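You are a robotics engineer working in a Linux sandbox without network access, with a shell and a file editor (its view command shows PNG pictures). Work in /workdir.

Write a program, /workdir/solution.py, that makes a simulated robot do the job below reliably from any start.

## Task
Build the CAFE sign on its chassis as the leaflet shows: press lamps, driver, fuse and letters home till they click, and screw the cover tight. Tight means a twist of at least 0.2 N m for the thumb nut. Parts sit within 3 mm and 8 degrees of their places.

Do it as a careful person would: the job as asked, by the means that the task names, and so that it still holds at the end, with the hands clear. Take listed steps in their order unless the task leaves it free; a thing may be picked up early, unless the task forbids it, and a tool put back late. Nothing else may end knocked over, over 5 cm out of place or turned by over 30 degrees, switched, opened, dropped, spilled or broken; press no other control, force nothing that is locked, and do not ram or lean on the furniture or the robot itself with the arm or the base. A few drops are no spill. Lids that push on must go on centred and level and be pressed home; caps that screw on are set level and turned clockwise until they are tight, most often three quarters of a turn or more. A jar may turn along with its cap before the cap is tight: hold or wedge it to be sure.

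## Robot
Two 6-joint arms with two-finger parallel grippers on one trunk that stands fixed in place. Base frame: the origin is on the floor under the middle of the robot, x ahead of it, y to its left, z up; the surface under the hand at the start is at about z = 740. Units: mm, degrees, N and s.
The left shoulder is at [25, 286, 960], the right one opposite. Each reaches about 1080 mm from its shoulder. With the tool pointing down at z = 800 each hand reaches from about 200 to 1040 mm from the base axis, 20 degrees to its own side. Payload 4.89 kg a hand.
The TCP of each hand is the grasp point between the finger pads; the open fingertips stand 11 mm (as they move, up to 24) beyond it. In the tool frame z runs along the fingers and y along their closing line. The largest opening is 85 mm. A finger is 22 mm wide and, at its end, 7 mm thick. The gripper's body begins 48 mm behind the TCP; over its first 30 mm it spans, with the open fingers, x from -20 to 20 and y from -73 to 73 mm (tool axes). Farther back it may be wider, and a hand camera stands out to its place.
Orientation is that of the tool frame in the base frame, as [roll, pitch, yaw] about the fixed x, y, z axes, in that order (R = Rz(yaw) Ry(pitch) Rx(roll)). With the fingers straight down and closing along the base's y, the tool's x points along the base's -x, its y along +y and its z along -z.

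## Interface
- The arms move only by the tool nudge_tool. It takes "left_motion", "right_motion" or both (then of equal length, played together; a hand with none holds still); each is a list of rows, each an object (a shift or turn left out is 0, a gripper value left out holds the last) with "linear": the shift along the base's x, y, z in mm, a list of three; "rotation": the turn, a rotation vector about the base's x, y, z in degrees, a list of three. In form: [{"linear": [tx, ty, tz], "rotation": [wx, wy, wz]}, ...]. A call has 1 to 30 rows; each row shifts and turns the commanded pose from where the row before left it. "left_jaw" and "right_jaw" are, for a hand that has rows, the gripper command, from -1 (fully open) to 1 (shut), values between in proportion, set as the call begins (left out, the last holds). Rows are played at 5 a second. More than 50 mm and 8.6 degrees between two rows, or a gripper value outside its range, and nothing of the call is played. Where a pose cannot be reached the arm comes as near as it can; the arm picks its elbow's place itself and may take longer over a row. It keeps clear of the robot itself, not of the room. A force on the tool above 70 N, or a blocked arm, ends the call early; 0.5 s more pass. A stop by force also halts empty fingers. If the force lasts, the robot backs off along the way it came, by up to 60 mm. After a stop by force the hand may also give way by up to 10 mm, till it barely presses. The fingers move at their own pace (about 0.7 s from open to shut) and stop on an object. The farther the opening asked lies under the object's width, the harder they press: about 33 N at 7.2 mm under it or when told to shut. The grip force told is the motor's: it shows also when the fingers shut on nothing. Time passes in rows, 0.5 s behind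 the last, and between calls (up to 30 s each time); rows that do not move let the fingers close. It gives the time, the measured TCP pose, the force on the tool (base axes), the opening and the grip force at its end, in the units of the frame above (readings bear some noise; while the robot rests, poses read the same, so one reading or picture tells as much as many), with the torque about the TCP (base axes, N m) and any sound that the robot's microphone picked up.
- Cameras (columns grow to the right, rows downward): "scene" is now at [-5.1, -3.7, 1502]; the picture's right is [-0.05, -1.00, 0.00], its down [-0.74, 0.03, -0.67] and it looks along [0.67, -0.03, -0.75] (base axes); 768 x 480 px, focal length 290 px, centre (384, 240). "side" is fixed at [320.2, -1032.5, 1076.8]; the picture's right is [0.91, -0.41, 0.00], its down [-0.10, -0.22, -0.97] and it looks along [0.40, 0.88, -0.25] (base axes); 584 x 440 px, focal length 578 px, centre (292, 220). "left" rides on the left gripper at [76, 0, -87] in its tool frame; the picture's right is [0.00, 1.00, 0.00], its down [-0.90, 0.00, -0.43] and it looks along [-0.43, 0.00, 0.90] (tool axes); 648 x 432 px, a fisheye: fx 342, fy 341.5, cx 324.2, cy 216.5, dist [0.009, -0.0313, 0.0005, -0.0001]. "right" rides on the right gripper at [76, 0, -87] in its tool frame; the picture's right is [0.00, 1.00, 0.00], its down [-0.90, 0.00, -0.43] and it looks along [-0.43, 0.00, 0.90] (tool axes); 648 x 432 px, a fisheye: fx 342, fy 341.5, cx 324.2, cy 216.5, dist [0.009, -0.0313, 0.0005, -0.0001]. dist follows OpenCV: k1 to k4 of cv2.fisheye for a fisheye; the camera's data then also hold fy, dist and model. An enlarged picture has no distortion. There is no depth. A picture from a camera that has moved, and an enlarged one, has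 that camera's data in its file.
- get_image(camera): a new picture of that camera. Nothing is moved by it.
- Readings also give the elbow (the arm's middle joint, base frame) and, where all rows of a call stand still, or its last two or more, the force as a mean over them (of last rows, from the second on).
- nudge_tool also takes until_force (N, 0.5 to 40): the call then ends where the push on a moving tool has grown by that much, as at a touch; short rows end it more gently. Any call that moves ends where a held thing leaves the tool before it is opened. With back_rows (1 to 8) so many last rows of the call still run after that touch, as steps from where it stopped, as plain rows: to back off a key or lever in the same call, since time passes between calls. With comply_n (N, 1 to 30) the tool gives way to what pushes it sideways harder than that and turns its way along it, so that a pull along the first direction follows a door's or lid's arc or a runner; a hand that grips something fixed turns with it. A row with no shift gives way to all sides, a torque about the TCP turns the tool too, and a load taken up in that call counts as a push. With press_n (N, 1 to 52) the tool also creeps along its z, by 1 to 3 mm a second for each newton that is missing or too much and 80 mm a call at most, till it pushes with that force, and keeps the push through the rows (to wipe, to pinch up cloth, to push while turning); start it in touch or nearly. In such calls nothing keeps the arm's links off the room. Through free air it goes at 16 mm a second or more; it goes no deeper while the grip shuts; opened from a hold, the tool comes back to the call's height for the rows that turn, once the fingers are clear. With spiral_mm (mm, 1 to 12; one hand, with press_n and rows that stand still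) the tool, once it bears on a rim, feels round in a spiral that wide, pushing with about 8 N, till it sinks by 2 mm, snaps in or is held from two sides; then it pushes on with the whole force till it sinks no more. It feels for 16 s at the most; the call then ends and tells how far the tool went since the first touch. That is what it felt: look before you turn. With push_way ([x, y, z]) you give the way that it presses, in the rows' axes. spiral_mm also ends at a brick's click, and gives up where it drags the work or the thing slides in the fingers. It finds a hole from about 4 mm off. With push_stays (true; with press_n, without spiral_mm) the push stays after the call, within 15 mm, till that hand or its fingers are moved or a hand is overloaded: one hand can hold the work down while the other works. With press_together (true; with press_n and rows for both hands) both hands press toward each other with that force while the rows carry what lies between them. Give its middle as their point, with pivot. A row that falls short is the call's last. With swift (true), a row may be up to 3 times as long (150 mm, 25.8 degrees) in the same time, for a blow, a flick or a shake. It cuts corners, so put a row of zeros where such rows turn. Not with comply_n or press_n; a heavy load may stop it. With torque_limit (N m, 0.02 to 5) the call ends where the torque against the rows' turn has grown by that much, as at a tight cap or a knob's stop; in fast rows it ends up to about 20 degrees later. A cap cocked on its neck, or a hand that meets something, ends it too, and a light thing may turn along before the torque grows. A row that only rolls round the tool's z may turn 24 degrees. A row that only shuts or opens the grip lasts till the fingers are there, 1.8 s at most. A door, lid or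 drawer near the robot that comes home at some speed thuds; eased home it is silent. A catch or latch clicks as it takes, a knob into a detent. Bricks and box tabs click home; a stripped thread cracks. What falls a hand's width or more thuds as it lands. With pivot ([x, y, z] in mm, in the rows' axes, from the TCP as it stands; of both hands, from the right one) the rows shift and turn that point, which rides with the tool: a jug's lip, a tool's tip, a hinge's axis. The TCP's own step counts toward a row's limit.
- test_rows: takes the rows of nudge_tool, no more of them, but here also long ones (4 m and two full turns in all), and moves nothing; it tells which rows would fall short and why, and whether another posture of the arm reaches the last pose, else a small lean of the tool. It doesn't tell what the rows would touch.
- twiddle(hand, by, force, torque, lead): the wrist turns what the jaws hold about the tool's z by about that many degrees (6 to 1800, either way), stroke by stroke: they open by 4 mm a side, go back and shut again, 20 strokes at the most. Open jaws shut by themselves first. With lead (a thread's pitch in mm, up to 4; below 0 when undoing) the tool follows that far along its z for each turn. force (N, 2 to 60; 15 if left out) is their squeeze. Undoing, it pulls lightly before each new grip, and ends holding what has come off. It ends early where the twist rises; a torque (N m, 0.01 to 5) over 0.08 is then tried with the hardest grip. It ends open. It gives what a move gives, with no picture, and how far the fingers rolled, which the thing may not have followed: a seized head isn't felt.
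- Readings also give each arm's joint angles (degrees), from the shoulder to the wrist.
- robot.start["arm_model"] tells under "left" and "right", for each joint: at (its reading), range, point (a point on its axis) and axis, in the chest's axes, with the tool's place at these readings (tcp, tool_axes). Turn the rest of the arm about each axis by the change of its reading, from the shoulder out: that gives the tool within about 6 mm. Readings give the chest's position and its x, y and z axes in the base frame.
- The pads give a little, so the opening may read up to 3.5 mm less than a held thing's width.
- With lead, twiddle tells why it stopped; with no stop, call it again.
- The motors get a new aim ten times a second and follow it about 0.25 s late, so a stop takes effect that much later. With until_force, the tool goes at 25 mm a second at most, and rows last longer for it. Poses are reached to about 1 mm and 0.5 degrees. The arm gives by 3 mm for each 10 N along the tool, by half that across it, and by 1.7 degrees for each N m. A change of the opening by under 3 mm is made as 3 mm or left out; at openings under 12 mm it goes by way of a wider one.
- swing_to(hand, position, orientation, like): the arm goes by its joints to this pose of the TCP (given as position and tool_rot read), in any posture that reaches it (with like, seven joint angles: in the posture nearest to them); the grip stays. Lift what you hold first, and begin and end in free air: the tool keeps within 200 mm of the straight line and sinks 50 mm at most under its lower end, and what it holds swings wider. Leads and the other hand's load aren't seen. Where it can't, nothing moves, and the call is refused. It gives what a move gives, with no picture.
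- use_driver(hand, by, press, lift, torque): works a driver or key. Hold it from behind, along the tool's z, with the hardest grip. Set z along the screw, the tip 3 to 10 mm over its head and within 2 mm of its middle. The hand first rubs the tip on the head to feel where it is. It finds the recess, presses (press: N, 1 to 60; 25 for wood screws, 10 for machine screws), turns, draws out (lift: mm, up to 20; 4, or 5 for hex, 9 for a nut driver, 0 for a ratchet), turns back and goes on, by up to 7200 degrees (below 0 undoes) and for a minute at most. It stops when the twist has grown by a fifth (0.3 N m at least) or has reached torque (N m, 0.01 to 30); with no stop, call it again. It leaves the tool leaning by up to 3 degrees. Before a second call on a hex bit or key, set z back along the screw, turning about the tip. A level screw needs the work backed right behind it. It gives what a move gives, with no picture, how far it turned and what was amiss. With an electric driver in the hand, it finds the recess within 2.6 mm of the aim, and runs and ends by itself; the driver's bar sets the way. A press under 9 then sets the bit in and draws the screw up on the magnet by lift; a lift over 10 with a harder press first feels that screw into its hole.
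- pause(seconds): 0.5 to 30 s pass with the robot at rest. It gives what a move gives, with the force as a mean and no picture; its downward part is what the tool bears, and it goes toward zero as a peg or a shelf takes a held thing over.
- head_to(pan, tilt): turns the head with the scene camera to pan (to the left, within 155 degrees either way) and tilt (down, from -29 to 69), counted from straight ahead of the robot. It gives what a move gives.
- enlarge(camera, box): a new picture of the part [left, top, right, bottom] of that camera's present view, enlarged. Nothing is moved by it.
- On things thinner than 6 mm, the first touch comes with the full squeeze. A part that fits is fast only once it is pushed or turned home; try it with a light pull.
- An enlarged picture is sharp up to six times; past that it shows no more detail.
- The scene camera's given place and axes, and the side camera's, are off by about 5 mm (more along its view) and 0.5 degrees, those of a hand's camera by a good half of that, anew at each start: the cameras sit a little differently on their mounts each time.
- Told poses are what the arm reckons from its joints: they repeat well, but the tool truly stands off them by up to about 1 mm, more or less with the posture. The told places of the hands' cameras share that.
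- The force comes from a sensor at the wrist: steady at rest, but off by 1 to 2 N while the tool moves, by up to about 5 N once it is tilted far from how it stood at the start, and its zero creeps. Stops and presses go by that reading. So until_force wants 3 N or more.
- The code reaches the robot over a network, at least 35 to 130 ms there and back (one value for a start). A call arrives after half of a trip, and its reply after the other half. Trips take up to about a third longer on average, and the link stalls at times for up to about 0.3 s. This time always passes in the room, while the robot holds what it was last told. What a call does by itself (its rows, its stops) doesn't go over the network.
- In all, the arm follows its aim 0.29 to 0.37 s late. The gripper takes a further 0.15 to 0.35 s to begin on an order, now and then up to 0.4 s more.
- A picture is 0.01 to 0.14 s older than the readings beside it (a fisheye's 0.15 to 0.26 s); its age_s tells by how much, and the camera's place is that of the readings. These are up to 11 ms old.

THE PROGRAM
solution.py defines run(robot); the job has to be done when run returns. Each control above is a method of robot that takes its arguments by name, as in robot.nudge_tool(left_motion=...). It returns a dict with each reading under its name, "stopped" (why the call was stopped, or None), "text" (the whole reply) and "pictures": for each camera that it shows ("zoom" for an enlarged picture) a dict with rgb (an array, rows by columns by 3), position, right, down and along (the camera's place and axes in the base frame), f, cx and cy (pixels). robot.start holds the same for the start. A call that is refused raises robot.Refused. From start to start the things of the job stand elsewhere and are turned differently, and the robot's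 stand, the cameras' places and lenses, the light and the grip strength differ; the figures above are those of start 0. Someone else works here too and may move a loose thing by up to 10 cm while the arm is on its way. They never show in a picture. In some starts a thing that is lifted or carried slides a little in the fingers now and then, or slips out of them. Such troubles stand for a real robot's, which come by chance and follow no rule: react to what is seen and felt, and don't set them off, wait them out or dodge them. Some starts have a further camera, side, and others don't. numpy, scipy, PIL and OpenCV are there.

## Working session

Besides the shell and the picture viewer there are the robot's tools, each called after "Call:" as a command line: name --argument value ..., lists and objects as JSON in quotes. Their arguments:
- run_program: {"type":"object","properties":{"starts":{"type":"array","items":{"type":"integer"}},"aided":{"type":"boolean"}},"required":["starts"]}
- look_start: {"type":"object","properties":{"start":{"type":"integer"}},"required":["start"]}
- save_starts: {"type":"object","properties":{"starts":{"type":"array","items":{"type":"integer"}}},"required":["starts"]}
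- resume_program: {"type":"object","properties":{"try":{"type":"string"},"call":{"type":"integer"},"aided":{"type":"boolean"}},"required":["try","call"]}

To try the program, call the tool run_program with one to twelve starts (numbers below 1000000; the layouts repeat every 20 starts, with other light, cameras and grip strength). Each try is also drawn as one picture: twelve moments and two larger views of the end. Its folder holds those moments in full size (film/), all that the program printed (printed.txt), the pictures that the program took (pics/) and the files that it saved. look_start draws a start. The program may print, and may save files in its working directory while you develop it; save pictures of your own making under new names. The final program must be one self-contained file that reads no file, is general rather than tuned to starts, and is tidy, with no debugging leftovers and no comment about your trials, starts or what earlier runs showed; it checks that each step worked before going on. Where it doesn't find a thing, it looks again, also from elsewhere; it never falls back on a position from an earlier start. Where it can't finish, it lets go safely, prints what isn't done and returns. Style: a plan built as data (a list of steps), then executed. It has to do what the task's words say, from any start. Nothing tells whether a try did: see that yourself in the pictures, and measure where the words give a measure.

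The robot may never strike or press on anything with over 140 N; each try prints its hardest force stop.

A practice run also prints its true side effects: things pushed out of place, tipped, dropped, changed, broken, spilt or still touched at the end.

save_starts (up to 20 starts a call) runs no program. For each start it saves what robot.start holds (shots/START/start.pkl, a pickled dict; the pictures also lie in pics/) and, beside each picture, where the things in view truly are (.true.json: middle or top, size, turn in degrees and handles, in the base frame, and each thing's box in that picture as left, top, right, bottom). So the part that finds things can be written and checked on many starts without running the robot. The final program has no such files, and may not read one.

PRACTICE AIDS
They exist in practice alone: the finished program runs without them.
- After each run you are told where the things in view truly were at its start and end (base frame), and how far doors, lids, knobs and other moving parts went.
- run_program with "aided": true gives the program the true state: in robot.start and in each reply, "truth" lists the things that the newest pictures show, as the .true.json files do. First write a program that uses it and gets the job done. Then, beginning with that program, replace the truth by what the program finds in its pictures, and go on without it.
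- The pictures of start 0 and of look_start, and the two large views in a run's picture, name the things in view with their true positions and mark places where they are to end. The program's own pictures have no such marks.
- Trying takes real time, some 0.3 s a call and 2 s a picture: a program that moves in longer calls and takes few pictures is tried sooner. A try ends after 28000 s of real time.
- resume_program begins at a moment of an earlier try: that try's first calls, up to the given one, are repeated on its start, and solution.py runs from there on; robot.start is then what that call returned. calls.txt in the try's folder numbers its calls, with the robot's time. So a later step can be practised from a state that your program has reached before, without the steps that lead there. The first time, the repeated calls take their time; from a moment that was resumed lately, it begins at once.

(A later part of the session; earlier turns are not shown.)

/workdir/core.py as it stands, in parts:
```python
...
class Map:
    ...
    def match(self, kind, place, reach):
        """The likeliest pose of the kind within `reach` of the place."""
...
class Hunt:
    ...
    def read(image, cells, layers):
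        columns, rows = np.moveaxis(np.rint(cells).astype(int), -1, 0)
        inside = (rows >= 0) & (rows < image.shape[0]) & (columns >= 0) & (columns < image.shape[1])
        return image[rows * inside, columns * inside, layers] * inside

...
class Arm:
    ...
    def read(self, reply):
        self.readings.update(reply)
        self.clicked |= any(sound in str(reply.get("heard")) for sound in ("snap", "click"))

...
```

Call:
run_program --starts '[606,609,607,608,602,603,616,617,618,619,600,612]'

```text
start 606: the program ran to its end; ended at 1183 s after 487 calls; force stops 0; side effects: none; picture: runs/019_start606/film.png
truly, at the start (base frame, mm): sign chassis middle [880.0, 15.0, 772.0], turned -82.0 degrees; driver cover middle [622.0, 363.0, 754.0], turned 87.0 degrees; letter collar middle [934.0, 514.0, 754.0], turned -78.0 degrees; letter collar middle [763.0, 431.0, 754.0], turned 71.0 degrees; letter collar middle [654.0, 95.0, 754.0], turned 89.0 degrees; letter collar middle [659.0, 190.0, 754.0], turned -108.0 degrees; lamp module middle [712.0, 300.0, 748.0], turned 30.0 degrees; letter face middle [892.0, -328.0, 750.0], turned -38.0 degrees; lamp module middle [748.0, -38.0, 748.0], turned 77.0 degrees; letter face middle [712.0, -161.0, 750.0], turned 85.0 degrees; lamp module middle [738.0, 118.0, 748.0], turned -169.0 degrees; letter face middle [741.0, -323.0, 750.0], turned 90.0 degrees; lamp module middle [687.0, -25.0, 748.0], turned -46.0 degrees; letter face middle [987.0, -241.0, 750.0], turned 85.0 degrees; lamp driver middle [702.0, -240.0, 749.0], turned 129.0 degrees; fuse cartridge middle [972.0, -376.0, 751.0], turned 41.0 degrees
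truly, at the end (base frame, mm): sign chassis middle [840.0, -8.0, 772.0], turned -84.0 degrees; driver cover middle [799.0, -13.0, 776.0], turned -84.0 degrees; letter collar middle [859.0, 103.0, 776.0], turned -174.0 degrees; letter collar middle [883.0, -112.0, 776.0], turned 97.0 degrees; letter collar middle [875.0, -40.0, 776.0], turned -174.0 degrees; letter collar middle [867.0, 31.0, 776.0], turned -174.0 degrees; lamp module middle [867.0, 32.0, 775.0], turned -83.0 degrees; letter face middle [859.0, 103.0, 794.0], turned -83.0 degrees; lamp module middle [875.0, -40.0, 775.0], turned 96.0 degrees; letter face middle [867.0, 32.0, 794.0], turned -84.0 degrees; lamp module middle [883.0, -111.0, 775.0], turned -84.0 degrees; letter face middle [875.0, -40.0, 794.0], turned -84.0 degrees; lamp module middle [859.0, 103.0, 775.0], turned -84.0 degrees; letter face middle [883.0, -111.0, 794.0], turned -83.0 degrees; lamp driver middle [797.0, 4.0, 772.0], turned -84.0 degrees; fuse cartridge middle [802.0, -41.0, 773.0], turned 18.0 degrees
trouble: the lamp is gone from its place
trouble: no lamp is in sight
trouble: no lamp is in sight
left []
1183.4 2061

start 609: the program ran to its end; ended at 1134 s after 498 calls; force stops 0; side effects: none; picture: runs/019_start609/film.png
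truly, at the start (base frame, mm): sign chassis middle [881.0, 128.0, 772.0], turned 77.0 degrees; driver cover middle [743.0, 484.0, 754.0], turned -18.0 degrees; letter collar middle [894.0, 368.0, 754.0], turned 161.0 degrees; letter collar middle [687.0, 172.0, 754.0], turned 66.0 degrees; letter collar middle [1012.0, 442.0, 754.0], turned -104.0 degrees; letter collar middle [596.0, 296.0, 754.0], turned 160.0 degrees; lamp module middle [589.0, 195.0, 748.0], turned 101.0 degrees; letter face middle [872.0, -156.0, 750.0], turned -7.0 degrees; lamp module middle [766.0, 363.0, 748.0], turned 111.0 degrees; letter face middle [718.0, -14.0, 750.0], turned 11.0 degrees; lamp module middle [681.0, 56.0, 748.0], turned -96.0 degrees; letter face middle [613.0, -78.0, 750.0], turned 113.0 degrees; lamp module middle [735.0, 247.0, 748.0], turned -167.0 degrees; letter face middle [713.0, -140.0, 750.0], turned 154.0 degrees; lamp driver middle [735.0, 79.0, 749.0], turned 123.0 degrees; fuse cartridge middle [777.0, -177.0, 751.0], turned -38.0 degrees
truly, at the end (base frame, mm): sign chassis middle [863.0, 134.0, 772.0], turned 80.0 degrees; driver cover middle [903.0, 128.0, 776.0], turned -100.0 degrees; letter collar middle [839.0, 175.0, 776.0], turned -100.0 degrees; letter collar middle [814.0, 33.0, 776.0], turned 80.0 degrees; letter collar middle [852.0, 245.0, 776.0], turned -10.0 degrees; letter collar middle [827.0, 104.0, 776.0], turned 80.0 degrees; lamp module middle [839.0, 175.0, 775.0], turned -100.0 degrees; letter face middle [814.0, 33.0, 794.0], turned 80.0 degrees; lamp module middle [852.0, 246.0, 775.0], turned -100.0 degrees; letter face middle [827.0, 104.0, 794.0], turned 80.0 degrees; lamp module middle [815.0, 33.0, 775.0], turned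 -100.0 degrees; letter face middle [839.0, 175.0, 794.0], turned 80.0 degrees; lamp module middle [827.0, 104.0, 775.0], turned 80.0 degrees; letter face middle [851.0, 246.0, 794.0], turned 80.0 degrees; lamp driver middle [901.0, 111.0, 772.0], turned 80.0 degrees; fuse cartridge middle [909.0, 156.0, 773.0], turned 102.0 degrees
trouble: the lamp does not go home
trouble: the part slipped out of the fingers
trouble: the part slipped out of the fingers
left []
1134.3 2091

start 607: the program ran to its end; ended at 939 s after 387 calls; force stops 0; side effects: none; picture: runs/019_start607/film.png
truly, at the start (base frame, mm): sign chassis middle [782.0, 71.0, 772.0], turned -52.0 degrees; driver cover middle [583.0, 296.0, 754.0], turned -81.0 degrees; letter collar middle [669.0, 407.0, 754.0], turned 8.0 degrees; letter collar middle [731.0, 321.0, 754.0], turned -87.0 degrees; letter collar middle [792.0, 414.0, 754.0], turned -95.0 degrees; letter collar middle [909.0, 340.0, 754.0], turned -95.0 degrees; lamp module middle [598.0, 156.0, 748.0], turned -138.0 degrees; letter face middle [638.0, -172.0, 750.0], turned -173.0 degrees; lamp module middle [560.0, -222.0, 748.0], turned -26.0 degrees; letter face middle [784.0, -243.0, 750.0], turned 141.0 degrees; lamp module middle [569.0, 60.0, 748.0], turned -15.0 degrees; letter face middle [556.0, -30.0, 750.0], turned 56.0 degrees; lamp module middle [702.0, -253.0, 748.0], turned -47.0 degrees; letter face middle [758.0, -400.0, 750.0], turned -8.0 degrees; lamp driver middle [741.0, -155.0, 749.0], turned 86.0 degrees; fuse cartridge middle [849.0, -324.0, 751.0], turned 179.0 degrees
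truly, at the end (base frame, mm): sign chassis middle [770.0, 85.0, 772.0], turned -55.0 degrees; driver cover middle [736.0, 61.0, 776.0], turned -55.0 degrees; letter collar middle [774.0, 133.0, 776.0], turned -55.0 degrees; letter collar middle [733.0, 191.0, 776.0], turned -145.0 degrees; letter collar middle [858.0, 16.0, 776.0], turned -144.0 degrees; letter collar middle [816.0, 74.0, 776.0], turned -144.0 degrees; lamp module middle [816.0, 74.0, 775.0], turned 126.0 degrees; letter face middle [733.0, 191.0, 794.0], turned -54.0 degrees; lamp module middle [774.0, 133.0, 775.0], turned -54.0 degrees; letter face middle [774.0, 133.0, 794.0], turned -55.0 degrees; lamp module middle [733.0, 192.0, 775.0], turned -54.0 degrees; letter face middle [816.0, 74.0, 794.0], turned -54.0 degrees; lamp module middle [858.0, 16.0, 775.0], turned -54.0 degrees; letter face middle [858.0, 15.0, 794.0], turned -54.0 degrees; lamp driver middle [727.0, 75.0, 772.0], turned -55.0 degrees; fuse cartridge middle [753.0, 38.0, 773.0], turned 124.0 degrees
left []
939.1 1790

start 608: the program ran to its end; ended at 967 s after 424 calls; force stops 0; side effects: none; picture: runs/019_start608/film.png
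truly, at the start (base frame, mm): sign chassis middle [748.0, -66.0, 772.0], turned -91.0 degrees; driver cover middle [593.0, 224.0, 754.0], turned -128.0 degrees; letter collar middle [856.0, 210.0, 754.0], turned 46.0 degrees; letter collar middle [862.0, 11.0, 754.0], turned -89.0 degrees; letter collar middle [751.0, 256.0, 754.0], turned 49.0 degrees; letter collar middle [746.0, 170.0, 754.0], turned -2.0 degrees; lamp module middle [883.0, -141.0, 748.0], turned 27.0 degrees; letter face middle [592.0, -437.0, 750.0], turned 81.0 degrees; lamp module middle [662.0, -304.0, 748.0], turned 127.0 degrees; letter face middle [610.0, -187.0, 750.0], turned 40.0 degrees; lamp module middle [583.0, 4.0, 748.0], turned -3.0 degrees; letter face middle [813.0, -539.0, 750.0], turned 40.0 degrees; lamp module middle [566.0, -71.0, 748.0], turned -96.0 degrees; letter face middle [679.0, -426.0, 750.0], turned -97.0 degrees; lamp driver middle [785.0, -314.0, 749.0], turned -169.0 degrees; fuse cartridge middle [539.0, -534.0, 751.0], turned 109.0 degrees
truly, at the end (base frame, mm): sign chassis middle [747.0, -65.0, 772.0], turned -91.0 degrees; driver cover middle [706.0, -65.0, 776.0], turned -91.0 degrees; letter collar middle [778.0, -101.0, 776.0], turned -1.0 degrees; letter collar middle [777.0, -173.0, 776.0], turned -1.0 degrees; letter collar middle [780.0, 43.0, 776.0], turned -1.0 degrees; letter collar middle [779.0, -30.0, 776.0], turned -91.0 degrees; lamp module middle [780.0, 42.0, 775.0], turned 89.0 degrees; letter face middle [780.0, 42.0, 794.0], turned -91.0 degrees; lamp module middle [778.0, -102.0, 775.0], turned -91.0 degrees; letter face middle [778.0, -30.0, 794.0], turned -91.0 degrees; lamp module middle [779.0, -30.0, 775.0], turned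 -91.0 degrees; letter face middle [777.0, -102.0, 794.0], turned -90.0 degrees; lamp module middle [777.0, -174.0, 775.0], turned -91.0 degrees; letter face middle [776.0, -174.0, 794.0], turned -91.0 degrees; lamp driver middle [706.0, -48.0, 772.0], turned -91.0 degrees; fuse cartridge middle [705.0, -93.0, 773.0], turned -134.0 degrees
trouble: the part slipped out of the fingers
trouble: the letter F does not go home
left []
966.8 1872

start 602: the program ran to its end; ended at 1197 s after 519 calls; force stops 0; side effects: none; picture: runs/019_start602/film.png
truly, at the start (base frame, mm): sign chassis middle [788.0, -105.0, 772.0], turned -90.0 degrees; driver cover middle [825.0, 221.0, 754.0], turned -87.0 degrees; letter collar middle [748.0, 193.0, 754.0], turned -174.0 degrees; letter collar middle [928.0, 129.0, 754.0], turned 22.0 degrees; letter collar middle [1028.0, 192.0, 754.0], turned 6.0 degrees; letter collar middle [638.0, 288.0, 754.0], turned 19.0 degrees; lamp module middle [678.0, 144.0, 748.0], turned 73.0 degrees; letter face middle [927.0, -114.0, 750.0], turned -130.0 degrees; lamp module middle [617.0, -39.0, 748.0], turned -26.0 degrees; letter face middle [969.0, -377.0, 750.0], turned 180.0 degrees; lamp module middle [680.0, 67.0, 748.0], turned 105.0 degrees; letter face middle [734.0, -381.0, 750.0], turned -15.0 degrees; lamp module middle [657.0, -347.0, 748.0], turned 11.0 degrees; letter face middle [849.0, -379.0, 750.0], turned 111.0 degrees; lamp driver middle [631.0, -113.0, 749.0], turned -28.0 degrees; fuse cartridge middle [666.0, -35.0, 751.0], turned -112.0 degrees
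truly, at the end (base frame, mm): sign chassis middle [786.0, -104.0, 772.0], turned -91.0 degrees; driver cover middle [745.0, -104.0, 776.0], turned -91.0 degrees; letter collar middle [819.0, 3.0, 776.0], turned 89.0 degrees; letter collar middle [817.0, -141.0, 776.0], turned 89.0 degrees; letter collar middle [816.0, -213.0, 776.0], turned 89.0 degrees; letter collar middle [818.0, -69.0, 776.0], turned -91.0 degrees; lamp module middle [817.0, -141.0, 775.0], turned 90.0 degrees; letter face middle [819.0, 3.0, 794.0], turned -91.0 degrees; lamp module middle [819.0, 3.0, 775.0], turned -91.0 degrees; letter face middle [818.0, -69.0, 794.0], turned -91.0 degrees; lamp module middle [816.0, -213.0, 775.0], turned 90.0 degrees; letter face middle [817.0, -141.0, 794.0], turned -91.0 degrees; lamp module middle [818.0, -69.0, 775.0], turned 89.0 degrees; letter face middle [816.0, -213.0, 794.0], turned -91.0 degrees; lamp driver middle [746.0, -88.0, 772.0], turned -91.0 degrees; fuse cartridge middle [745.0, -133.0, 773.0], turned -173.0 degrees
trouble: the part slipped out of the fingers
trouble: the part slipped out of the fingers
left []
1197.3 2066

start 603: the program ran to its end; ended at 982 s after 415 calls; force stops 0; side effects: none; picture: runs/019_start603/film.png
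truly, at the start (base frame, mm): sign chassis middle [816.0, 2.0, 772.0], turned -84.0 degrees; driver cover middle [641.0, 285.0, 754.0], turned -32.0 degrees; letter collar middle [982.0, 198.0, 754.0], turned -146.0 degrees; letter collar middle [790.0, 403.0, 754.0], turned 44.0 degrees; letter collar middle [763.0, 211.0, 754.0], turned -92.0 degrees; letter collar middle [850.0, 256.0, 754.0], turned 52.0 degrees; lamp module middle [664.0, 3.0, 748.0], turned 163.0 degrees; letter face middle [829.0, -248.0, 750.0], turned -138.0 degrees; lamp module middle [691.0, 133.0, 748.0], turned 94.0 degrees; letter face middle [665.0, -139.0, 750.0], turned 180.0 degrees; lamp module middle [622.0, 377.0, 748.0], turned -61.0 degrees; letter face middle [595.0, -259.0, 750.0], turned 1.0 degrees; lamp module middle [654.0, 199.0, 748.0], turned -156.0 degrees; letter face middle [769.0, -357.0, 750.0], turned -73.0 degrees; lamp driver middle [564.0, 120.0, 749.0], turned 41.0 degrees; fuse cartridge middle [769.0, -467.0, 751.0], turned -177.0 degrees
truly, at the end (base frame, mm): sign chassis middle [814.0, 2.0, 772.0], turned -83.0 degrees; driver cover middle [773.0, -3.0, 776.0], turned -83.0 degrees; letter collar middle [857.0, -102.0, 776.0], turned -84.0 degrees; letter collar middle [841.0, 41.0, 776.0], turned -84.0 degrees; letter collar middle [833.0, 113.0, 776.0], turned -174.0 degrees; letter collar middle [849.0, -30.0, 776.0], turned 96.0 degrees; lamp module middle [833.0, 113.0, 775.0], turned 97.0 degrees; letter face middle [832.0, 113.0, 794.0], turned -84.0 degrees; lamp module middle [849.0, -30.0, 775.0], turned 96.0 degrees; letter face middle [841.0, 41.0, 794.0], turned -84.0 degrees; lamp module middle [858.0, -102.0, 775.0], turned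 -84.0 degrees; letter face middle [849.0, -30.0, 794.0], turned -84.0 degrees; lamp module middle [841.0, 41.0, 775.0], turned 97.0 degrees; letter face middle [857.0, -102.0, 794.0], turned -84.0 degrees; lamp driver middle [771.0, 13.0, 772.0], turned -83.0 degrees; fuse cartridge middle [777.0, -32.0, 773.0], turned -80.0 degrees
trouble: the fingers missed the lamp
left []
981.9 1786

start 616: the program ran to its end; ended at 1000 s after 439 calls; force stops 0; side effects: none; picture: runs/019_start616/film.png
truly, at the start (base frame, mm): sign chassis middle [741.0, -1.0, 772.0], turned -91.0 degrees; driver cover middle [600.0, 380.0, 754.0], turned 90.0 degrees; letter collar middle [685.0, 241.0, 754.0], turned -177.0 degrees; letter collar middle [604.0, 133.0, 754.0], turned -96.0 degrees; letter collar middle [862.0, 269.0, 754.0], turned -73.0 degrees; letter collar middle [792.0, 387.0, 754.0], turned 45.0 degrees; lamp module middle [614.0, -114.0, 748.0], turned 178.0 degrees; letter face middle [717.0, -449.0, 750.0], turned 169.0 degrees; lamp module middle [523.0, 222.0, 748.0], turned 46.0 degrees; letter face middle [870.0, -129.0, 750.0], turned -130.0 degrees; lamp module middle [627.0, -159.0, 748.0], turned 22.0 degrees; letter face middle [652.0, -316.0, 750.0], turned 18.0 degrees; lamp module middle [855.0, 131.0, 748.0], turned 91.0 degrees; letter face middle [788.0, -232.0, 750.0], turned 29.0 degrees; lamp driver middle [548.0, -169.0, 749.0], turned 58.0 degrees; fuse cartridge middle [607.0, 40.0, 751.0], turned -62.0 degrees
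truly, at the end (base frame, mm): sign chassis middle [744.0, 0.0, 772.0], turned -90.0 degrees; driver cover middle [703.0, -1.0, 776.0], turned -90.0 degrees; letter collar middle [776.0, 107.0, 776.0], turned 90.0 degrees; letter collar middle [775.0, 35.0, 776.0], turned 180.0 degrees; letter collar middle [775.0, -37.0, 776.0], turned 180.0 degrees; letter collar middle [774.0, -109.0, 776.0], turned -90.0 degrees; lamp module middle [775.0, -36.0, 775.0], turned -91.0 degrees; letter face middle [776.0, 108.0, 794.0], turned -91.0 degrees; lamp module middle [776.0, 108.0, 775.0], turned -90.0 degrees; letter face middle [775.0, 36.0, 794.0], turned -91.0 degrees; lamp module middle [775.0, -108.0, 775.0], turned 90.0 degrees; letter face middle [775.0, -36.0, 794.0], turned -90.0 degrees; lamp module middle [775.0, 36.0, 775.0], turned 90.0 degrees; letter face middle [774.0, -108.0, 794.0], turned -90.0 degrees; lamp driver middle [703.0, 16.0, 772.0], turned -90.0 degrees; fuse cartridge middle [703.0, -29.0, 773.0], turned -122.0 degrees
trouble: the letter F does not go home
trouble: the letter E does not go home
trouble: the fingers met something on their way to the cover
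left []
999.6 1941

start 617: the program ran to its end; ended at 880 s after 362 calls; force stops 0; side effects: none; picture: runs/019_start617/film.png
truly, at the start (base frame, mm): sign chassis middle [738.0, -35.0, 772.0], turned -98.0 degrees; driver cover middle [581.0, 341.0, 754.0], turned -54.0 degrees; letter collar middle [760.0, 315.0, 754.0], turned 93.0 degrees; letter collar middle [781.0, 431.0, 754.0], turned -139.0 degrees; letter collar middle [993.0, 307.0, 754.0], turned 167.0 degrees; letter collar middle [773.0, 206.0, 754.0], turned -65.0 degrees; lamp module middle [608.0, 43.0, 748.0], turned 68.0 degrees; letter face middle [734.0, -377.0, 750.0], turned -59.0 degrees; lamp module middle [591.0, 187.0, 748.0], turned 160.0 degrees; letter face middle [635.0, -499.0, 750.0], turned 147.0 degrees; lamp module middle [864.0, -45.0, 748.0], turned -164.0 degrees; letter face middle [585.0, -143.0, 750.0], turned 105.0 degrees; lamp module middle [544.0, 43.0, 748.0], turned 151.0 degrees; letter face middle [860.0, -262.0, 750.0], turned 99.0 degrees; lamp driver middle [555.0, -341.0, 749.0], turned -109.0 degrees; fuse cartridge middle [783.0, -253.0, 751.0], turned 31.0 degrees
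truly, at the end (base frame, mm): sign chassis middle [737.0, -34.0, 772.0], turned -98.0 degrees; driver cover middle [697.0, -29.0, 776.0], turned -98.0 degrees; letter collar middle [782.0, 69.0, 776.0], turned -8.0 degrees; letter collar middle [773.0, -3.0, 776.0], turned 82.0 degrees; letter collar middle [753.0, -145.0, 776.0], turned 172.0 degrees; letter collar middle [763.0, -74.0, 776.0], turned 172.0 degrees; lamp module middle [772.0, -3.0, 775.0], turned 83.0 degrees; letter face middle [782.0, 68.0, 794.0], turned -98.0 degrees; lamp module middle [763.0, -74.0, 775.0], turned 83.0 degrees; letter face middle [772.0, -3.0, 794.0], turned -97.0 degrees; lamp module middle [753.0, -146.0, 775.0], turned -97.0 degrees; letter face middle [763.0, -74.0, 794.0], turned -98.0 degrees; lamp module middle [782.0, 68.0, 775.0], turned 82.0 degrees; letter face middle [753.0, -146.0, 794.0], turned -98.0 degrees; lamp driver middle [698.0, -13.0, 772.0], turned -98.0 degrees; fuse cartridge middle [692.0, -58.0, 774.0], turned 113.0 degrees
left []
880.2 1780

start 618: the program ran to its end; ended at 937 s after 396 calls; force stops 0; side effects: none; picture: runs/019_start618/film.png
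truly, at the start (base frame, mm): sign chassis middle [768.0, -148.0, 772.0], turned 84.0 degrees; driver cover middle [634.0, 19.0, 754.0], turned 90.0 degrees; letter collar middle [738.0, 180.0, 754.0], turned -124.0 degrees; letter collar middle [901.0, 112.0, 754.0], turned 44.0 degrees; letter collar middle [780.0, 365.0, 754.0], turned 48.0 degrees; letter collar middle [811.0, 71.0, 754.0], turned -150.0 degrees; lamp module middle [608.0, 240.0, 748.0], turned -85.0 degrees; letter face middle [931.0, -178.0, 750.0], turned 154.0 degrees; lamp module middle [642.0, 180.0, 748.0], turned -179.0 degrees; letter face middle [963.0, -377.0, 750.0], turned 105.0 degrees; lamp module middle [950.0, -104.0, 748.0], turned 47.0 degrees; letter face middle [603.0, -181.0, 750.0], turned -141.0 degrees; lamp module middle [922.0, -245.0, 748.0], turned 0.0 degrees; letter face middle [582.0, -445.0, 750.0], turned 103.0 degrees; lamp driver middle [682.0, -507.0, 749.0], turned 158.0 degrees; fuse cartridge middle [614.0, -256.0, 751.0], turned -142.0 degrees
truly, at the end (base frame, mm): sign chassis middle [768.0, -148.0, 772.0], turned 84.0 degrees; driver cover middle [809.0, -153.0, 776.0], turned 84.0 degrees; letter collar middle [733.0, -180.0, 776.0], turned 174.0 degrees; letter collar middle [750.0, -37.0, 776.0], turned -7.0 degrees; letter collar middle [742.0, -109.0, 776.0], turned -96.0 degrees; letter collar middle [725.0, -252.0, 776.0], turned -96.0 degrees; lamp module middle [733.0, -180.0, 775.0], turned -97.0 degrees; letter face middle [725.0, -252.0, 794.0], turned 84.0 degrees; lamp module middle [725.0, -252.0, 775.0], turned -96.0 degrees; letter face middle [733.0, -180.0, 794.0], turned 83.0 degrees; lamp module middle [749.0, -37.0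, 775.0], turned 84.0 degrees; letter face middle [741.0, -109.0, 794.0], turned 84.0 degrees; lamp module middle [741.0, -109.0, 775.0], turned -96.0 degrees; letter face middle [749.0, -37.0, 794.0], turned 83.0 degrees; lamp driver middle [807.0, -168.0, 772.0], turned 83.0 degrees; fuse cartridge middle [812.0, -124.0, 773.0], turned -29.0 degrees
trouble: the fingers missed the letter C
left []
937.4 1740

start 619: the program ran to its end; ended at 857 s after 354 calls; force stops 0; side effects: none; picture: runs/019_start619/film.png
truly, at the start (base frame, mm): sign chassis middle [719.0, -123.0, 772.0], turned -100.0 degrees; driver cover middle [635.0, 312.0, 754.0], turned -160.0 degrees; letter collar middle [629.0, 107.0, 754.0], turned 93.0 degrees; letter collar middle [723.0, 139.0, 754.0], turned -1.0 degrees; letter collar middle [874.0, 69.0, 754.0], turned -155.0 degrees; letter collar middle [543.0, 39.0, 754.0], turned -73.0 degrees; lamp module middle [879.0, -89.0, 748.0], turned 65.0 degrees; letter face middle [881.0, -178.0, 750.0], turned 81.0 degrees; lamp module middle [803.0, 257.0, 748.0], turned 2.0 degrees; letter face middle [886.0, -458.0, 750.0], turned 73.0 degrees; lamp module middle [541.0, -327.0, 748.0], turned 77.0 degrees; letter face middle [870.0, -360.0, 750.0], turned -11.0 degrees; lamp module middle [541.0, -122.0, 748.0], turned -10.0 degrees; letter face middle [632.0, -442.0, 750.0], turned -164.0 degrees; lamp driver middle [717.0, -348.0, 749.0], turned 85.0 degrees; fuse cartridge middle [591.0, -123.0, 751.0], turned -24.0 degrees
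truly, at the end (base frame, mm): sign chassis middle [717.0, -122.0, 772.0], turned -100.0 degrees; driver cover middle [677.0, -115.0, 776.0], turned 80.0 degrees; letter collar middle [754.0, -92.0, 776.0], turned 170.0 degrees; letter collar middle [741.0, -163.0, 776.0], turned 80.0 degrees; letter collar middle [728.0, -234.0, 776.0], turned -100.0 degrees; letter collar middle [767.0, -21.0, 776.0], turned -10.0 degrees; lamp module middle [729.0, -234.0, 775.0], turned 80.0 degrees; letter face middle [767.0, -21.0, 794.0], turned -100.0 degrees; lamp module middle [754.0, -92.0, 775.0], turned -100.0 degrees; letter face middle [754.0, -92.0, 794.0], turned -101.0 degrees; lamp module middle [742.0, -163.0, 775.0], turned 80.0 degrees; letter face middle [741.0, -163.0, 794.0], turned -101.0 degrees; lamp module middle [767.0, -21.0, 775.0], turned 80.0 degrees; letter face middle [728.0, -234.0, 794.0], turned -101.0 degrees; lamp driver middle [680.0, -99.0, 772.0], turned -100.0 degrees; fuse cartridge middle [672.0, -143.0, 773.0], turned -94.0 degrees
left []
856.7 1736

start 600: the program ran to its end; ended at 936 s after 394 calls; force stops 0; side effects: none; picture: runs/019_start600/film.png
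truly, at the start (base frame, mm): sign chassis middle [744.0, -122.0, 772.0], turned -92.0 degrees; driver cover middle [788.0, 132.0, 754.0], turned -64.0 degrees; letter collar middle [657.0, 307.0, 754.0], turned -15.0 degrees; letter collar middle [755.0, 369.0, 754.0], turned -148.0 degrees; letter collar middle [619.0, 208.0, 754.0], turned -118.0 degrees; letter collar middle [843.0, 257.0, 754.0], turned 18.0 degrees; lamp module middle [589.0, 18.0, 748.0], turned 128.0 degrees; letter face middle [814.0, -358.0, 750.0], turned -50.0 degrees; lamp module middle [618.0, -275.0, 748.0], turned 163.0 degrees; letter face middle [754.0, -588.0, 750.0], turned 8.0 degrees; lamp module middle [541.0, 194.0, 748.0], turned 112.0 degrees; letter face middle [723.0, -424.0, 750.0], turned -84.0 degrees; lamp module middle [671.0, -338.0, 748.0], turned 38.0 degrees; letter face middle [557.0, -134.0, 750.0], turned -34.0 degrees; lamp driver middle [664.0, 109.0, 749.0], turned -31.0 degrees; fuse cartridge middle [662.0, -434.0, 751.0], turned 66.0 degrees
truly, at the end (base frame, mm): sign chassis middle [742.0, -122.0, 772.0], turned -92.0 degrees; driver cover middle [702.0, -121.0, 776.0], turned -92.0 degrees; letter collar middle [775.0, -87.0, 776.0], turned -92.0 degrees; letter collar middle [771.0, -231.0, 776.0], turned -92.0 degrees; letter collar middle [777.0, -15.0, 776.0], turned -91.0 degrees; letter collar middle [773.0, -159.0, 776.0], turned 89.0 degrees; lamp module middle [775.0, -87.0, 775.0], turned 89.0 degrees; letter face middle [776.0, -15.0, 794.0], turned -91.0 degrees; lamp module middle [777.0, -15.0, 775.0], turned -91.0 degrees; letter face middle [774.0, -87.0, 794.0], turned -92.0 degrees; lamp module middle [771.0, -231.0,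 775.0], turned 88.0 degrees; letter face middle [772.0, -159.0, 794.0], turned -91.0 degrees; lamp module middle [773.0, -159.0, 775.0], turned 88.0 degrees; letter face middle [771.0, -231.0, 794.0], turned -92.0 degrees; lamp driver middle [702.0, -105.0, 772.0], turned -92.0 degrees; fuse cartridge middle [701.0, -150.0, 773.0], turned 154.0 degrees
left []
935.5 1751

start 612: the program ran to its end; ended at 1020 s after 423 calls; force stops 0; side effects: none; picture: runs/019_start612/film.png
truly, at the start (base frame, mm): sign chassis middle [763.0, -28.0, 772.0], turned -89.0 degrees; driver cover middle [578.0, 143.0, 754.0], turned -100.0 degrees; letter collar middle [725.0, 359.0, 754.0], turned -55.0 degrees; letter collar middle [621.0, -16.0, 754.0], turned -32.0 degrees; letter collar middle [768.0, 196.0, 754.0], turned 163.0 degrees; letter collar middle [899.0, 57.0, 754.0], turned 87.0 degrees; lamp module middle [949.0, 174.0, 748.0], turned -150.0 degrees; letter face middle [560.0, -481.0, 750.0], turned 13.0 degrees; lamp module middle [597.0, 321.0, 748.0], turned -144.0 degrees; letter face middle [710.0, -441.0, 750.0], turned -144.0 degrees; lamp module middle [604.0, -110.0, 748.0], turned 154.0 degrees; letter face middle [660.0, -346.0, 750.0], turned 96.0 degrees; lamp module middle [540.0, -119.0, 748.0], turned 131.0 degrees; letter face middle [751.0, -284.0, 750.0], turned -74.0 degrees; lamp driver middle [634.0, -202.0, 749.0], turned 160.0 degrees; fuse cartridge middle [869.0, -331.0, 751.0], turned 28.0 degrees
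truly, at the end (base frame, mm): sign chassis middle [764.0, -28.0, 772.0], turned -88.0 degrees; driver cover middle [723.0, -29.0, 776.0], turned -88.0 degrees; letter collar middle [796.0, -63.0, 776.0], turned -178.0 degrees; letter collar middle [792.0, 81.0, 776.0], turned -88.0 degrees; letter collar middle [794.0, 9.0, 776.0], turned 92.0 degrees; letter collar middle [798.0, -135.0, 776.0], turned -179.0 degrees; lamp module middle [798.0, -135.0, 775.0], turned -89.0 degrees; letter face middle [792.0, 81.0, 794.0], turned -88.0 degrees; lamp module middle [795.0, -63.0, 775.0], turned 92.0 degrees; letter face middle [794.0, 9.0, 794.0], turned -88.0 degrees; lamp module middle [794.0, 9.0, 775.0], turned 92.0 degrees; letter face middle [796.0, -63.0, 794.0], turned -88.0 degrees; lamp module middle [792.0, 81.0, 775.0], turned 91.0 degrees; letter face middle [798.0, -135.0, 794.0], turned -89.0 degrees; lamp driver middle [722.0, -13.0, 772.0], turned -88.0 degrees; fuse cartridge middle [723.0, -58.0, 773.0], turned 119.0 degrees
trouble: the part slipped out of the fingers
left []
1020.2 1871
```

```bash
cd /workdir; for r in 608 616 609; do grep -n "TROUBLE" runs/019_start$r/log.txt | cut -c1-100; done; python3 - <<'E'
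import re
for r in (608,616,609):
    L=open(f'/workdir/runs/019_start{r}/log.txt').read().splitlines()
    for i,l in enumerate(L):
        if 'does not go home' in l:
            j=max(k for k in range(i) if 'route' in L[k]); j=next(k for k in range(j,i) if ' fit ' in L[k])
            print('=====',r)
            for x in L[j:i+3]:
                if '(aside)' in x or 'fit sign' in x: continue
                x=re.sub(r' \d+s \d+r\]',']',x); x=re.sub(r' +',' ',x); x=re.sub('stopped in row.*?( {|$)',r'STOP\1',x); print(x[:200])
E
```

```text
320:[240 353s 820r] TROUBLE the part slipped out of the fingers
419:[320 502s 1099r] TROUBLE the letter F does not go home
386:[283 424s 990r] TROUBLE the letter F does not go home
448:[330 508s 1145r] TROUBLE the letter E does not go home
488:[363 566s 1238r] TROUBLE the fingers met something on their way to the cover
116:[96 154s 380r] TROUBLE the lamp does not go home
306:[238 381s 857r] TROUBLE the part slipped out of the fingers
449:[353 573s 1210r] TROUBLE the part slipped out of the fingers
===== 608
[306] fit letter F # 85 [1.21, 0.11, -0.12, -0.65, 0.15, 0.06] q 0.99 
[307] . r 3 [0.0, 0.0, 76.2] {} -> [813.0, -539.9, 844.2] [-179.9, 0.1, -140.5] F [-0.7, -0.4, -0.7] T [0.07, -0.1, -0.01] w 54.1 
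[308] . r 17 [-34.6, 438.3, 0.4] {} -> [779.3, -101.0, 844.2] [-179.9, 0.2, 89.1] F [0.6, 0.0, -0.7] T [0.0, 0.06, 0.01] w 54.1 
[309] fit letter F # 86 [-0.05, -0.06, -6.37, 0.12, -0.05, 0.0] q 0.46 
[310] . r 3 [-0.9, 0.9, -10.7] {'force': 5.0} -> [778.5, -99.8, 833.8] [179.6, -0.4, 89.2] F [-0.7, 0.0, -0.5] T [0.0, -0.1, 0.01] w 54.1 
[312] fit letter F # 88 [-0.04, -0.19, -0.57, -0.12, 0.07, -0.0] q 0.57 
[312] off at hover [-0.49, 0.28, 14.06, -0.31, 0.61, 0.21]
[313] . r 1 [-0.1, -0.1, -3.1] {} -> [778.3, -99.7, 830.7] [-179.9, 0.2, 89.7] F [0.2, -0.1, -0.5] T [0.02, 0.02, 0.02] w 54.1 
[314] . r 9 [0.1, -0.2, -12.5] {'force': 3.5} -> [778.4, -99.5, 823.6] [-179.9, 0.1, 89.7] F [-1.1, -0.1, 0.9] T [0.0, -0.15, 0.01] w 54.1 STOP
[314] touched at [-0.48, -0.17, 3.87, 0.19, 0.11, -0.28]
[315] . r 25 [0.0, 0.0, -24.6] {'force': 25} -> [779.3, -100.9, 820.3] [179.9, 0.3, 89.3] F [-0.7, -0.2, 4.2] T [0.01, 0.07, 0.01] w 54.1 STOP
[316] . r 1 [0.0, 0.0, 1.7] {} -> [778.2, -100.4, 820.9] [179.9, 0.3, 89.3] F [0.0, 0.3, 0.0] T [-0.04, 0.0, 0.0] w 54.1 
[316] pushed to [0.54, -0.25, 1.17, -0.21, -0.09, -0.08] False
[317] . r 26 [0.0, 0.0, -25.7] {'force': 30} -> [779.4, -100.5, 820.3] [179.8, 0.1, 89.2] F [-0.2, 0.3, 2.5] T [0.09, 0.05, -0.02] w 54.1 STOP
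[318] . r 1 [0.0, 0.0, 0.9] {} -> [778.6, -100.4, 820.3] [179.8, 0.2, 89.2] F [-0.2, -0.1, 0.8] T [0.04, -0.03, -0.01] w 54.1 
[318] pressed 30 0.57 False
[319] . r 30 [0.0, 0.0, -29.6] {'force': 36} -> [779.5, -100.4, 819.9] [179.7, 0.2, 89.2] F [-0.6, -0.1, 4.9] T [0.03, 0.02, -0.04] w 54.1 STOP
[320] . r 1 [0.0, 0.0, 2.0] {} -> [778.2, -100.5, 820.7] [179.8, 0.3, 89.2] F [0.0, 0.1, 0.0] T [-0.01, 0.0, 0.01] w 54.1 
[320] pressed 36 0.97 False
[320] TROUBLE the letter F does not go home
[321] . r 2 [0.0, 0.0, 31.0] {} -> [778.4, -100.5, 851.8] [179.8, 0.3, 89.2] F [-0.2, -0.2, -0.1] T [0.03, -0.02, 0.0] w 54.1 
[322] . r 12 [-25.7, -203.3, -0.2] {} -> [752.9, -302.3, 852.4] [-179.8, 0.4, -179.4] F [-1.0, 0.0, -0.3] T [0.0, -0.13, 0.0] w 54.1 
===== 616
[270] fit letter F # 73 [1.88, 0.67, -0.01, -0.41, 0.03, -0.02] q 0.99 
[271] . r 3 [0.0, 0.0, 76.1] {} -> [652.1, -317.6, 844.3] [-179.9, 0.2, -161.9] F [0.3, -0.4, -0.8] T [0.01, 0.05, 0.01] w 54.0 
[272] . r 14 [119.8, 283.0, -0.2] {} -> [772.5, -34.6, 843.7] [-179.7, 0.0, 89.1] F [0.2, -0.6, 0.1] T [0.06, 0.05, 0.02] w 54.0 
[273] fit letter F # 74 [-0.06, 0.12, -0.96, 0.04, -0.09, 0.0] q 0.44 
[274] . r 4 [-0.5, 0.2, -16.3] {'force': 5.0} -> [772.3, -34.2, 828.1] [179.8, 0.0, 89.2] F [-0.1, -0.5, -0.4] T [0.05, 0.02, 0.04] w 54.0 
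[276] fit letter F # 76 [-0.03, 0.01, -0.11, 0.18, 0.08, -0.0] q 0.45 
[276] off at hover [-0.86, 0.45, 14.6, 0.38, 0.02, 0.17]
[277] . r 1 [-0.4, -0.8, -3.6] {} -> [772.1, -35.0, 823.9] [179.8, 0.0, 88.7] F [-0.1, -0.2, -0.1] T [0.0, 0.01, 0.02] w 54.0 
[278] . r 8 [-0.2, -0.0, -11.9] {'force': 3.5} -> [772.1, -34.7, 818.1] [179.8, -0.1, 88.7] F [0.6, -0.8, 0.6] T [0.06, 0.11, 0.04] w 54.0 STOP
[278] touched at [-0.4, 0.25, 4.6, -0.12, 0.12, 0.17]
[279] . r 26 [0.0, 0.0, -25.3] {'force': 25} -> [772.6, -35.0, 814.7] [179.6, -0.4, 88.6] F [0.2, -0.8, 1.6] T [0.06, 0.13, 0.01] w 54.0 STOP
[279] pushed to [-0.26, 0.86, 1.19, -0.22, 0.42, 0.37] False
[280] . r 26 [0.0, 0.0, -25.7] {'force': 30} -> [772.4, -34.1, 810.2] [179.7, 0.0, 88.6] F [-0.2, -0.2, 3.4] T [0.05, 0.09, 0.02] w 54.0 STOP
[281] . r 1 [0.0, 0.0, 1.1] {} -> [771.8, -34.5, 810.2] [179.7, 0.1, 88.6] F [0.1, -0.5, 0.4] T [0.05, 0.06, 0.04] w 54.0 
[281] pressed 30 -3.3 False
[282] . r 30 [0.0, 0.0, -29.0] {'force': 36} -> [772.6, -34.4, 809.7] [179.8, 0.1, 88.6] F [-0.4, -0.6, 3.4] T [0.03, 0.15, 0.04] w 54.0 STOP
[283] . r 1 [0.0, 0.0, 1.1] {} -> [771.3, -34.5, 809.6] [179.7, 0.1, 88.6] F [0.1, -0.6, -0.5] T [0.06, 0.04, 0.02] w 54.0 
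[283] pressed 36 -3.9 False
[283] TROUBLE the letter F does not go home
[284] . r 2 [0.0, 0.0, 35.7] {} -> [771.8, -34.7, 845.7] [-179.9, 0.1, 88.6] F [0.2, -0.1, -0.7] T [-0.03, 0.08, 0.01] w 54.0 
[285] . r 18 [-178.4, 129.0, -0.5] {} -> [593.4, 94.9, 845.9] [179.9, -0.2, -134.9] F [0.3, -1.0, -0.4] T [0.12, 0.07, 0.01] w 54.0 
===== 616
[318] fit letter E # 86 [-1.45, 0.42, -0.11, 0.6, 0.19, -0.08] q 0.99 
[319] . r 3 [0.0, 0.0, 76.2] {} -> [788.5, -229.3, 844.8] [179.9, 0.4, -150.4] F [0.6, -0.4, -0.3] T [0.0, 0.1, 0.0] w 54.0 
[320] . r 16 [-19.2, 118.2, -0.2] {} -> [769.8, -110.3, 844.1] [179.9, 0.0, 88.4] F [0.3, -1.2, -0.4] T [0.13, 0.07, 0.01] w 54.0 
[321] fit letter E # 87 [-0.06, 0.37, -0.81, 0.18, -0.17, -0.01] q 0.59 
[322] . r 4 [0.2, 0.7, -15.9] {'force': 5.0} -> [769.5, -110.3, 828.5] [179.9, -0.1, 88.0] F [0.1, -0.5, 0.4] T [0.04, 0.04, 0.02] w 54.0 
[324] fit letter E # 89 [-0.03, 0.04, -0.28, 0.05, 0.07, 0.02] q 0.52 
[324] off at hover [0.48, -0.4, 14.54, 0.29, 0.12, -0.1]
[325] . r 1 [0.4, 0.6, -3.5] {} -> [769.7, -109.2, 824.8] [179.8, -0.1, 87.5] F [0.5, -0.6, 0.0] T [0.06, 0.12, 0.02] w 54.0 
[326] . r 9 [0.2, -0.5, -12.3] {'force': 3.5} -> [769.7, -109.8, 818.4] [179.8, 0.2, 87.5] F [0.5, -0.4, 1.9] T [0.03, 0.09, 0.02] w 54.0 STOP
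[326] touched at [0.15, -0.18, 4.43, -0.21, -0.18, -0.0]
[327] . r 26 [0.0, 0.0, -25.2] {'force': 25} -> [770.1, -110.1, 814.1] [179.8, -0.1, 87.7] F [0.0, -0.3, 2.0] T [0.06, 0.1, 0.03] w 54.0 STOP
[327] pushed to [0.29, 0.22, 0.14, -0.01, 0.12, 0.0] False
[328] . r 25 [0.0, 0.0, -24.6] {'force': 30} -> [770.4, -109.6, 812.7] [179.4, 0.2, 87.7] F [0.3, -0.4, 2.0] T [0.07, 0.14, 0.01] w 54.0 STOP
[328] pressed 30 -1.27 False
[329] . r 30 [0.0, 0.0, -29.0] {'force': 36} -> [770.6, -109.8, 809.6] [179.9, 0.2, 87.7] F [1.3, -0.5, 3.7] T [0.0, 0.22, 0.03] w 54.0 STOP
[330] . r 1 [0.0, 0.0, 1.2] {} -> [769.5, -109.6, 810.2] [179.8, 0.2, 87.7] F [0.9, -0.4, 1.9] T [-0.04, 0.14, 0.02] w 54.0 
[330] pressed 36 -3.77 False
[330] TROUBLE the letter E does not go home
[331] . r 2 [0.0, 0.0, 35.6] {} -> [770.2, -109.8, 845.2] [179.9, 0.2, 87.7] F [0.4, -0.5, 0.2] T [0.02, 0.08, 0.01] w 54.0 
[332] . r 18 [-174.8, 206.0, 0.5] {} -> [594.9, 95.6, 846.2] [179.7, 0.1, -136.0] F [0.0, -1.3, 0.2] T [0.16, 0.04, 0.01] w 54.0 
===== 609
[80] fit lamp # 22 [0.82, -0.05, 0.09, 0.08, 0.06, -0.01] q 0.68 
[81] . l 3 [0.0, 0.0, 76.0] {} -> [588.9, 194.9, 843.4] [-179.8, 0.1, 101.3] F [0.2, -0.4, -0.4] T [0.06, 0.02, -0.02] w 23.9 
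[82] . l 20 [250.2, -23.2, 0.4] {} -> [839.0, 171.3, 844.2] [179.8, 0.0, -100.4] F [-0.5, -0.3, 0.4] T [0.04, -0.06, 0.0] w 23.9 
[83] fit lamp # 23 [-0.01, 0.06, -4.86, -0.05, -0.02, 0.01] q 0.5 
[84] . l 6 [0.0, 0.6, -28.1] {'force': 5.0} -> [839.1, 171.3, 816.1] [179.7, 0.0, -100.0] F [-0.7, 0.0, 0.6] T [0.01, -0.09, 0.0] w 23.9 
[86] fit lamp # 25 [-0.02, 0.01, 0.14, 0.11, -0.05, 0.0] q 0.65 
[86] off at hover [0.77, -0.43, 16.27, 0.28, -0.03, -0.22]
[87] . l 1 [0.4, 0.7, -3.3] {} -> [840.2, 172.4, 812.9] [179.7, 0.0, -100.0] F [-0.3, -0.4, 0.4] T [0.05, -0.04, 0.0] w 23.9 
[88] . l 1 [-0.7, -0.4, -0.1] {} -> [838.6, 172.3, 811.9] [-179.8, 0.1, -100.5] F [-0.3, 0.1, 0.2] T [-0.03, -0.05, -0.01] w 23.9 
[89] . l 1 [0.9, -0.3, 0.9] {} -> [839.9, 171.3, 812.8] [-179.8, 0.1, -100.5] F [-0.6, -0.2, 0.2] T [0.02, -0.08, 0.0] w 23.9 
[90] . l 1 [-0.4, 0.7, 0.0] {} -> [839.1, 172.4, 813.3] [179.7, 0.0, -100.0] F [-0.3, 0.0, 0.3] T [-0.01, -0.05, -0.01] w 23.9 
[91] . l 10 [0.4, -0.4, -15.0] {'force': 3.5} -> [838.8, 172.3, 803.4] [179.7, 0.0, -100.0] F [-0.6, -0.2, 0.8] T [0.02, -0.06, 0.0] w 23.9 STOP
[91] touched at [-0.16, -0.88, 3.57, 0.28, -0.03, -0.22]
[92] . l 21 [0.0, 0.0, -20.6] {'force': 20} -> [838.9, 172.2, 803.3] [179.9, 0.4, -100.4] F [0.3, -0.4, 2.7] T [0.03, 0.0, -0.01] w 23.9 STOP
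[92] pushed to [-0.3, -0.65, 3.48, -0.12, 0.37, -0.02] False
[93] . l 28 [0.0, 0.0, -28.0] {'force': 30} -> [839.8, 172.0, 802.2] [-179.8, 0.3, -100.4] F [-1.2, 0.2, 4.4] T [-0.02, 0.02, 0.0] w 23.9 STOP
[94] . l 1 [0.0, 0.0, 1.4] {} -> [839.0, 172.3, 802.2] [179.7, 0.2, -100.4] F [0.1, 0.1, 1.0] T [0.02, -0.03, -0.01] w 23.9 
[94] pressed 30 2.37 False
[95] . l 29 [0.0, 0.0, -31.4] {'force': 36} -> [840.0, 171.8, 802.2] [179.8, 0.2, -100.4] F [1.0, 0.3, 4.2] T [-0.06, -0.16, -0.02] w 23.9 STOP
[96] . l 1 [0.0, 0.0, 1.3] {} -> [839.7, 171.8, 802.2] [179.7, 0.2, -100.4] F [-0.3, 0.5, 0.9] T [-0.07, -0.06, 0.0] w 23.9 
[96] pressed 36 2.37 False
[96] TROUBLE the lamp does not go home
[97] . l 2 [0.0, 0.0, 46.4] {} -> [839.2, 171.8, 848.7] [179.7, 0.2, -100.4] F [-0.1, 0.3, -0.5] T [-0.04, -0.03, -0.01] w 23.9 
[98] . l 11 [-102.3, 84.2, -0.2] {} -> [737.1, 256.8, 848.6] [-179.7, -0.5, -179.9] F [-0.3, 0.2, 0.3] T [-0.03, -0.03, 0.0] w 23.9 
```

```bash
cd /workdir; cat > t36.py <<'E'
import re,glob,sys
for f in sorted(glob.glob(f'runs/{sys.argv[1]}*/log.txt')):
    L=open(f).read().splitlines(); out=[]; name=''
    for l in L:
        g=re.match(r'\[\d+ \d+s \d+r\] (.*) route',l)
        if g: name=g[1]
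        if not name.startswith(tuple(sys.argv[2:])): continue
        if 'touched at' in l: out.append(f"| {name.split()[-1] if 'letter' in name else name[:2]} {eval(l.split('touched at')[1])[2]:.1f}")
        if 'pushed to' in l: out.append(f"{eval(l.split('pushed to')[1].split(']')[0]+']')[2]:.1f}{'*' if 'True' in l else ''}")
        if 'felt' in l: out.append(f"felt{eval(l.split('felt')[1].split(']')[0]+']')[2]:.1f}{'*' if 'True' in l else ''}")
        if 'pressed' in l: w=l.split(); out.append(f"{w[-3]}:{float(w[-2]):.1f}{'*' if 'True' in l else ''}")
    print(f[14:17],' '.join(out))
E
python3 t36.py 019 letter; python3 t36.py 019 lamp driver fuse
```

```text
600 | C 1.2 -0.3* | A 0.8 -0.5* | F 0.5 -0.7* | E 0.0 -1.7*
602 | C 1.4 0.2* | A 0.7 -1.0* | F 1.6 -0.1* | E 3.5 -0.9*
603 | C 1.2 0.0* | A 1.7 0.3* | F 1.3 0.0* | E 0.9 -0.2*
606 | C 2.6 1.0* | A 0.9 -0.4* | F 2.6 -1.3* | E 4.1 -0.7*
607 | C 1.7 0.4* | A 4.3 -0.2* | F 0.8 -0.5* | E 0.9 -0.6*
608 | C 6.3 1.3* | A 1.4 0.0* | F 3.9 1.2 30:0.6 36:1.0 | F -0.3 -1.7* | E 1.3 -0.0*
609 | C 2.5 0.9* | A 0.6 -0.7* | F 1.2 -0.1* | E 1.7 0.3*
612 | C 2.6 1.2* | A 0.6 -0.7* | F 1.5 0.2* | E 1.5 -0.0*
616 | C 5.0 0.4* | A 0.8 -0.3* | F 4.6 1.2 30:-3.3 36:-3.9 | F 1.9 0.3* | E 4.4 0.1 30:-1.3 36:-3.8 | E 1.0 -1.0*
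617 | C 0.5 -1.1* | A 1.4 0.2* | F 2.2 0.9* | E 2.2 0.5*
618 | C 2.7 -0.4* | A 1.1 -0.3* | F 2.7 1.3* | E 1.3 -0.1*
619 | C 1.3 -0.0* | A 3.8 1.0* | F 2.9 -1.4* | E 1.7 -0.0*
600 | la 5.1 5.0 | la 6.1 -2.0* | la 7.6 -0.2* | la 5.0 -2.6* | la 5.6 -0.7* | dr 2.0 0.6* | fu 8.0 -1.4*
602 | la 6.1 -0.0* | la 5.5 -2.4* | la 9.9 1.8* | la 6.6 0.3* | dr 2.0 0.7* | fu 7.7 -0.0*
603 | la 7.8 1.6* | la 7.8 1.1* | la 6.2 -0.4* | la 5.9 -1.1* | dr 1.7 0.3* | fu 7.1 6.9 | fu 6.5 6.5 felt-2.9*
606 | la 6.1 0.0* | la 8.0 0.2* | la 6.7 -1.5* | la 4.8 -1.4* | dr 6.0 5.9 | dr 4.6 -1.2* | fu 9.4 0.5*
607 | la 5.8 -0.7* | la 6.1 -0.4* | la 5.8 -0.8* | la 7.1 -0.9* | dr 6.1 5.6 | dr 6.3 6.1 felt-1.1* | fu 7.6 -0.3*
608 | la 6.8 -0.2* | la 5.8 -1.0* | la 9.3 9.3 | la 10.3 2.4* | la 6.7 -0.3* | dr 1.4 0.6* | fu 10.7 1.8*
609 | la 6.6 0.3* | la 6.8 -0.2* | la 3.6 3.5 30:2.4 36:2.4 | la 6.6 -1.5* | la 5.6 -0.7* | dr 5.7 -0.3* | fu 8.4 -0.8*
612 | la 7.0 -0.8* | la 5.7 -1.0* | la 6.0 -1.0* | la 8.5 1.0* | dr 4.2 0.4* | fu 10.6 1.3*
616 | la 9.5 1.4* | la 5.7 -0.7* | la 5.9 -0.7* | la 6.5 -0.1* | dr 8.8 8.5 | dr 2.2 0.8* | fu 9.5 0.2*
617 | la 5.5 -2.3* | la 6.6 -0.0* | la 6.6 -1.2* | la 10.2 2.0* | dr 1.2 -0.0* | fu 11.2 11.2 | fu 10.8 10.8 felt2.0*
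618 | la 7.2 -0.2* | la 6.1 -0.4* | la 7.0 0.6* | la 5.5 -1.2* | dr 5.8 0.1* | fu 8.8 -0.7*
619 | la 6.4 -0.0* | la 6.7 0.3* | la 6.5 0.1* | la 6.8 -0.8* | dr 3.1 2.0* | fu 9.3 0.2*
```

```bash
cd /workdir; sed -n 314,318p runs/019_start608/calls.txt | cut -c1-150; cat > solution.py <<'E'
import numpy as np
def run(robot):
    def go(rows,**k):
        r=robot.nudge_tool(right_motion=rows,**k); print(r['right_position'],r['right_tool_rot'],r['right_ft_force'],r['right_gripper_width'],(r['stopped'] or '')[:90],r.get('heard'))
        return r
    def truth():
        T=robot.get_image(camera='right')['truth']; print([(t['name'][-6:],t['centre'],t.get('yaw'),t.get('tilt')) for t in T if abs(t['centre'][1]-Y)<20 and t['centre'][2]>765])
    S={'linear':[0,0,0]}
    r=go([S]); Y=r['right_position'][1]; truth()
    go([S],right_jaw=1-2*64/85); truth()
    go([{'linear':[0,0,15]}]*2); go([S],right_jaw=1)
    go([{'linear':[0,0,-2]}]*20,until_force=4)
    go([{'linear':[0,0,-1]}]*25,until_force=28); truth()
    go([{'linear':[0,0,15]}]*2); robot.enlarge(camera='right',box=[174,100,474,400])
E
```

```text
314 485.9 s nudge_tool
315 490.2 s nudge_tool
316 491.0 s nudge_tool
317 495.4 s nudge_tool
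318 496.2 s nudge_tool
```

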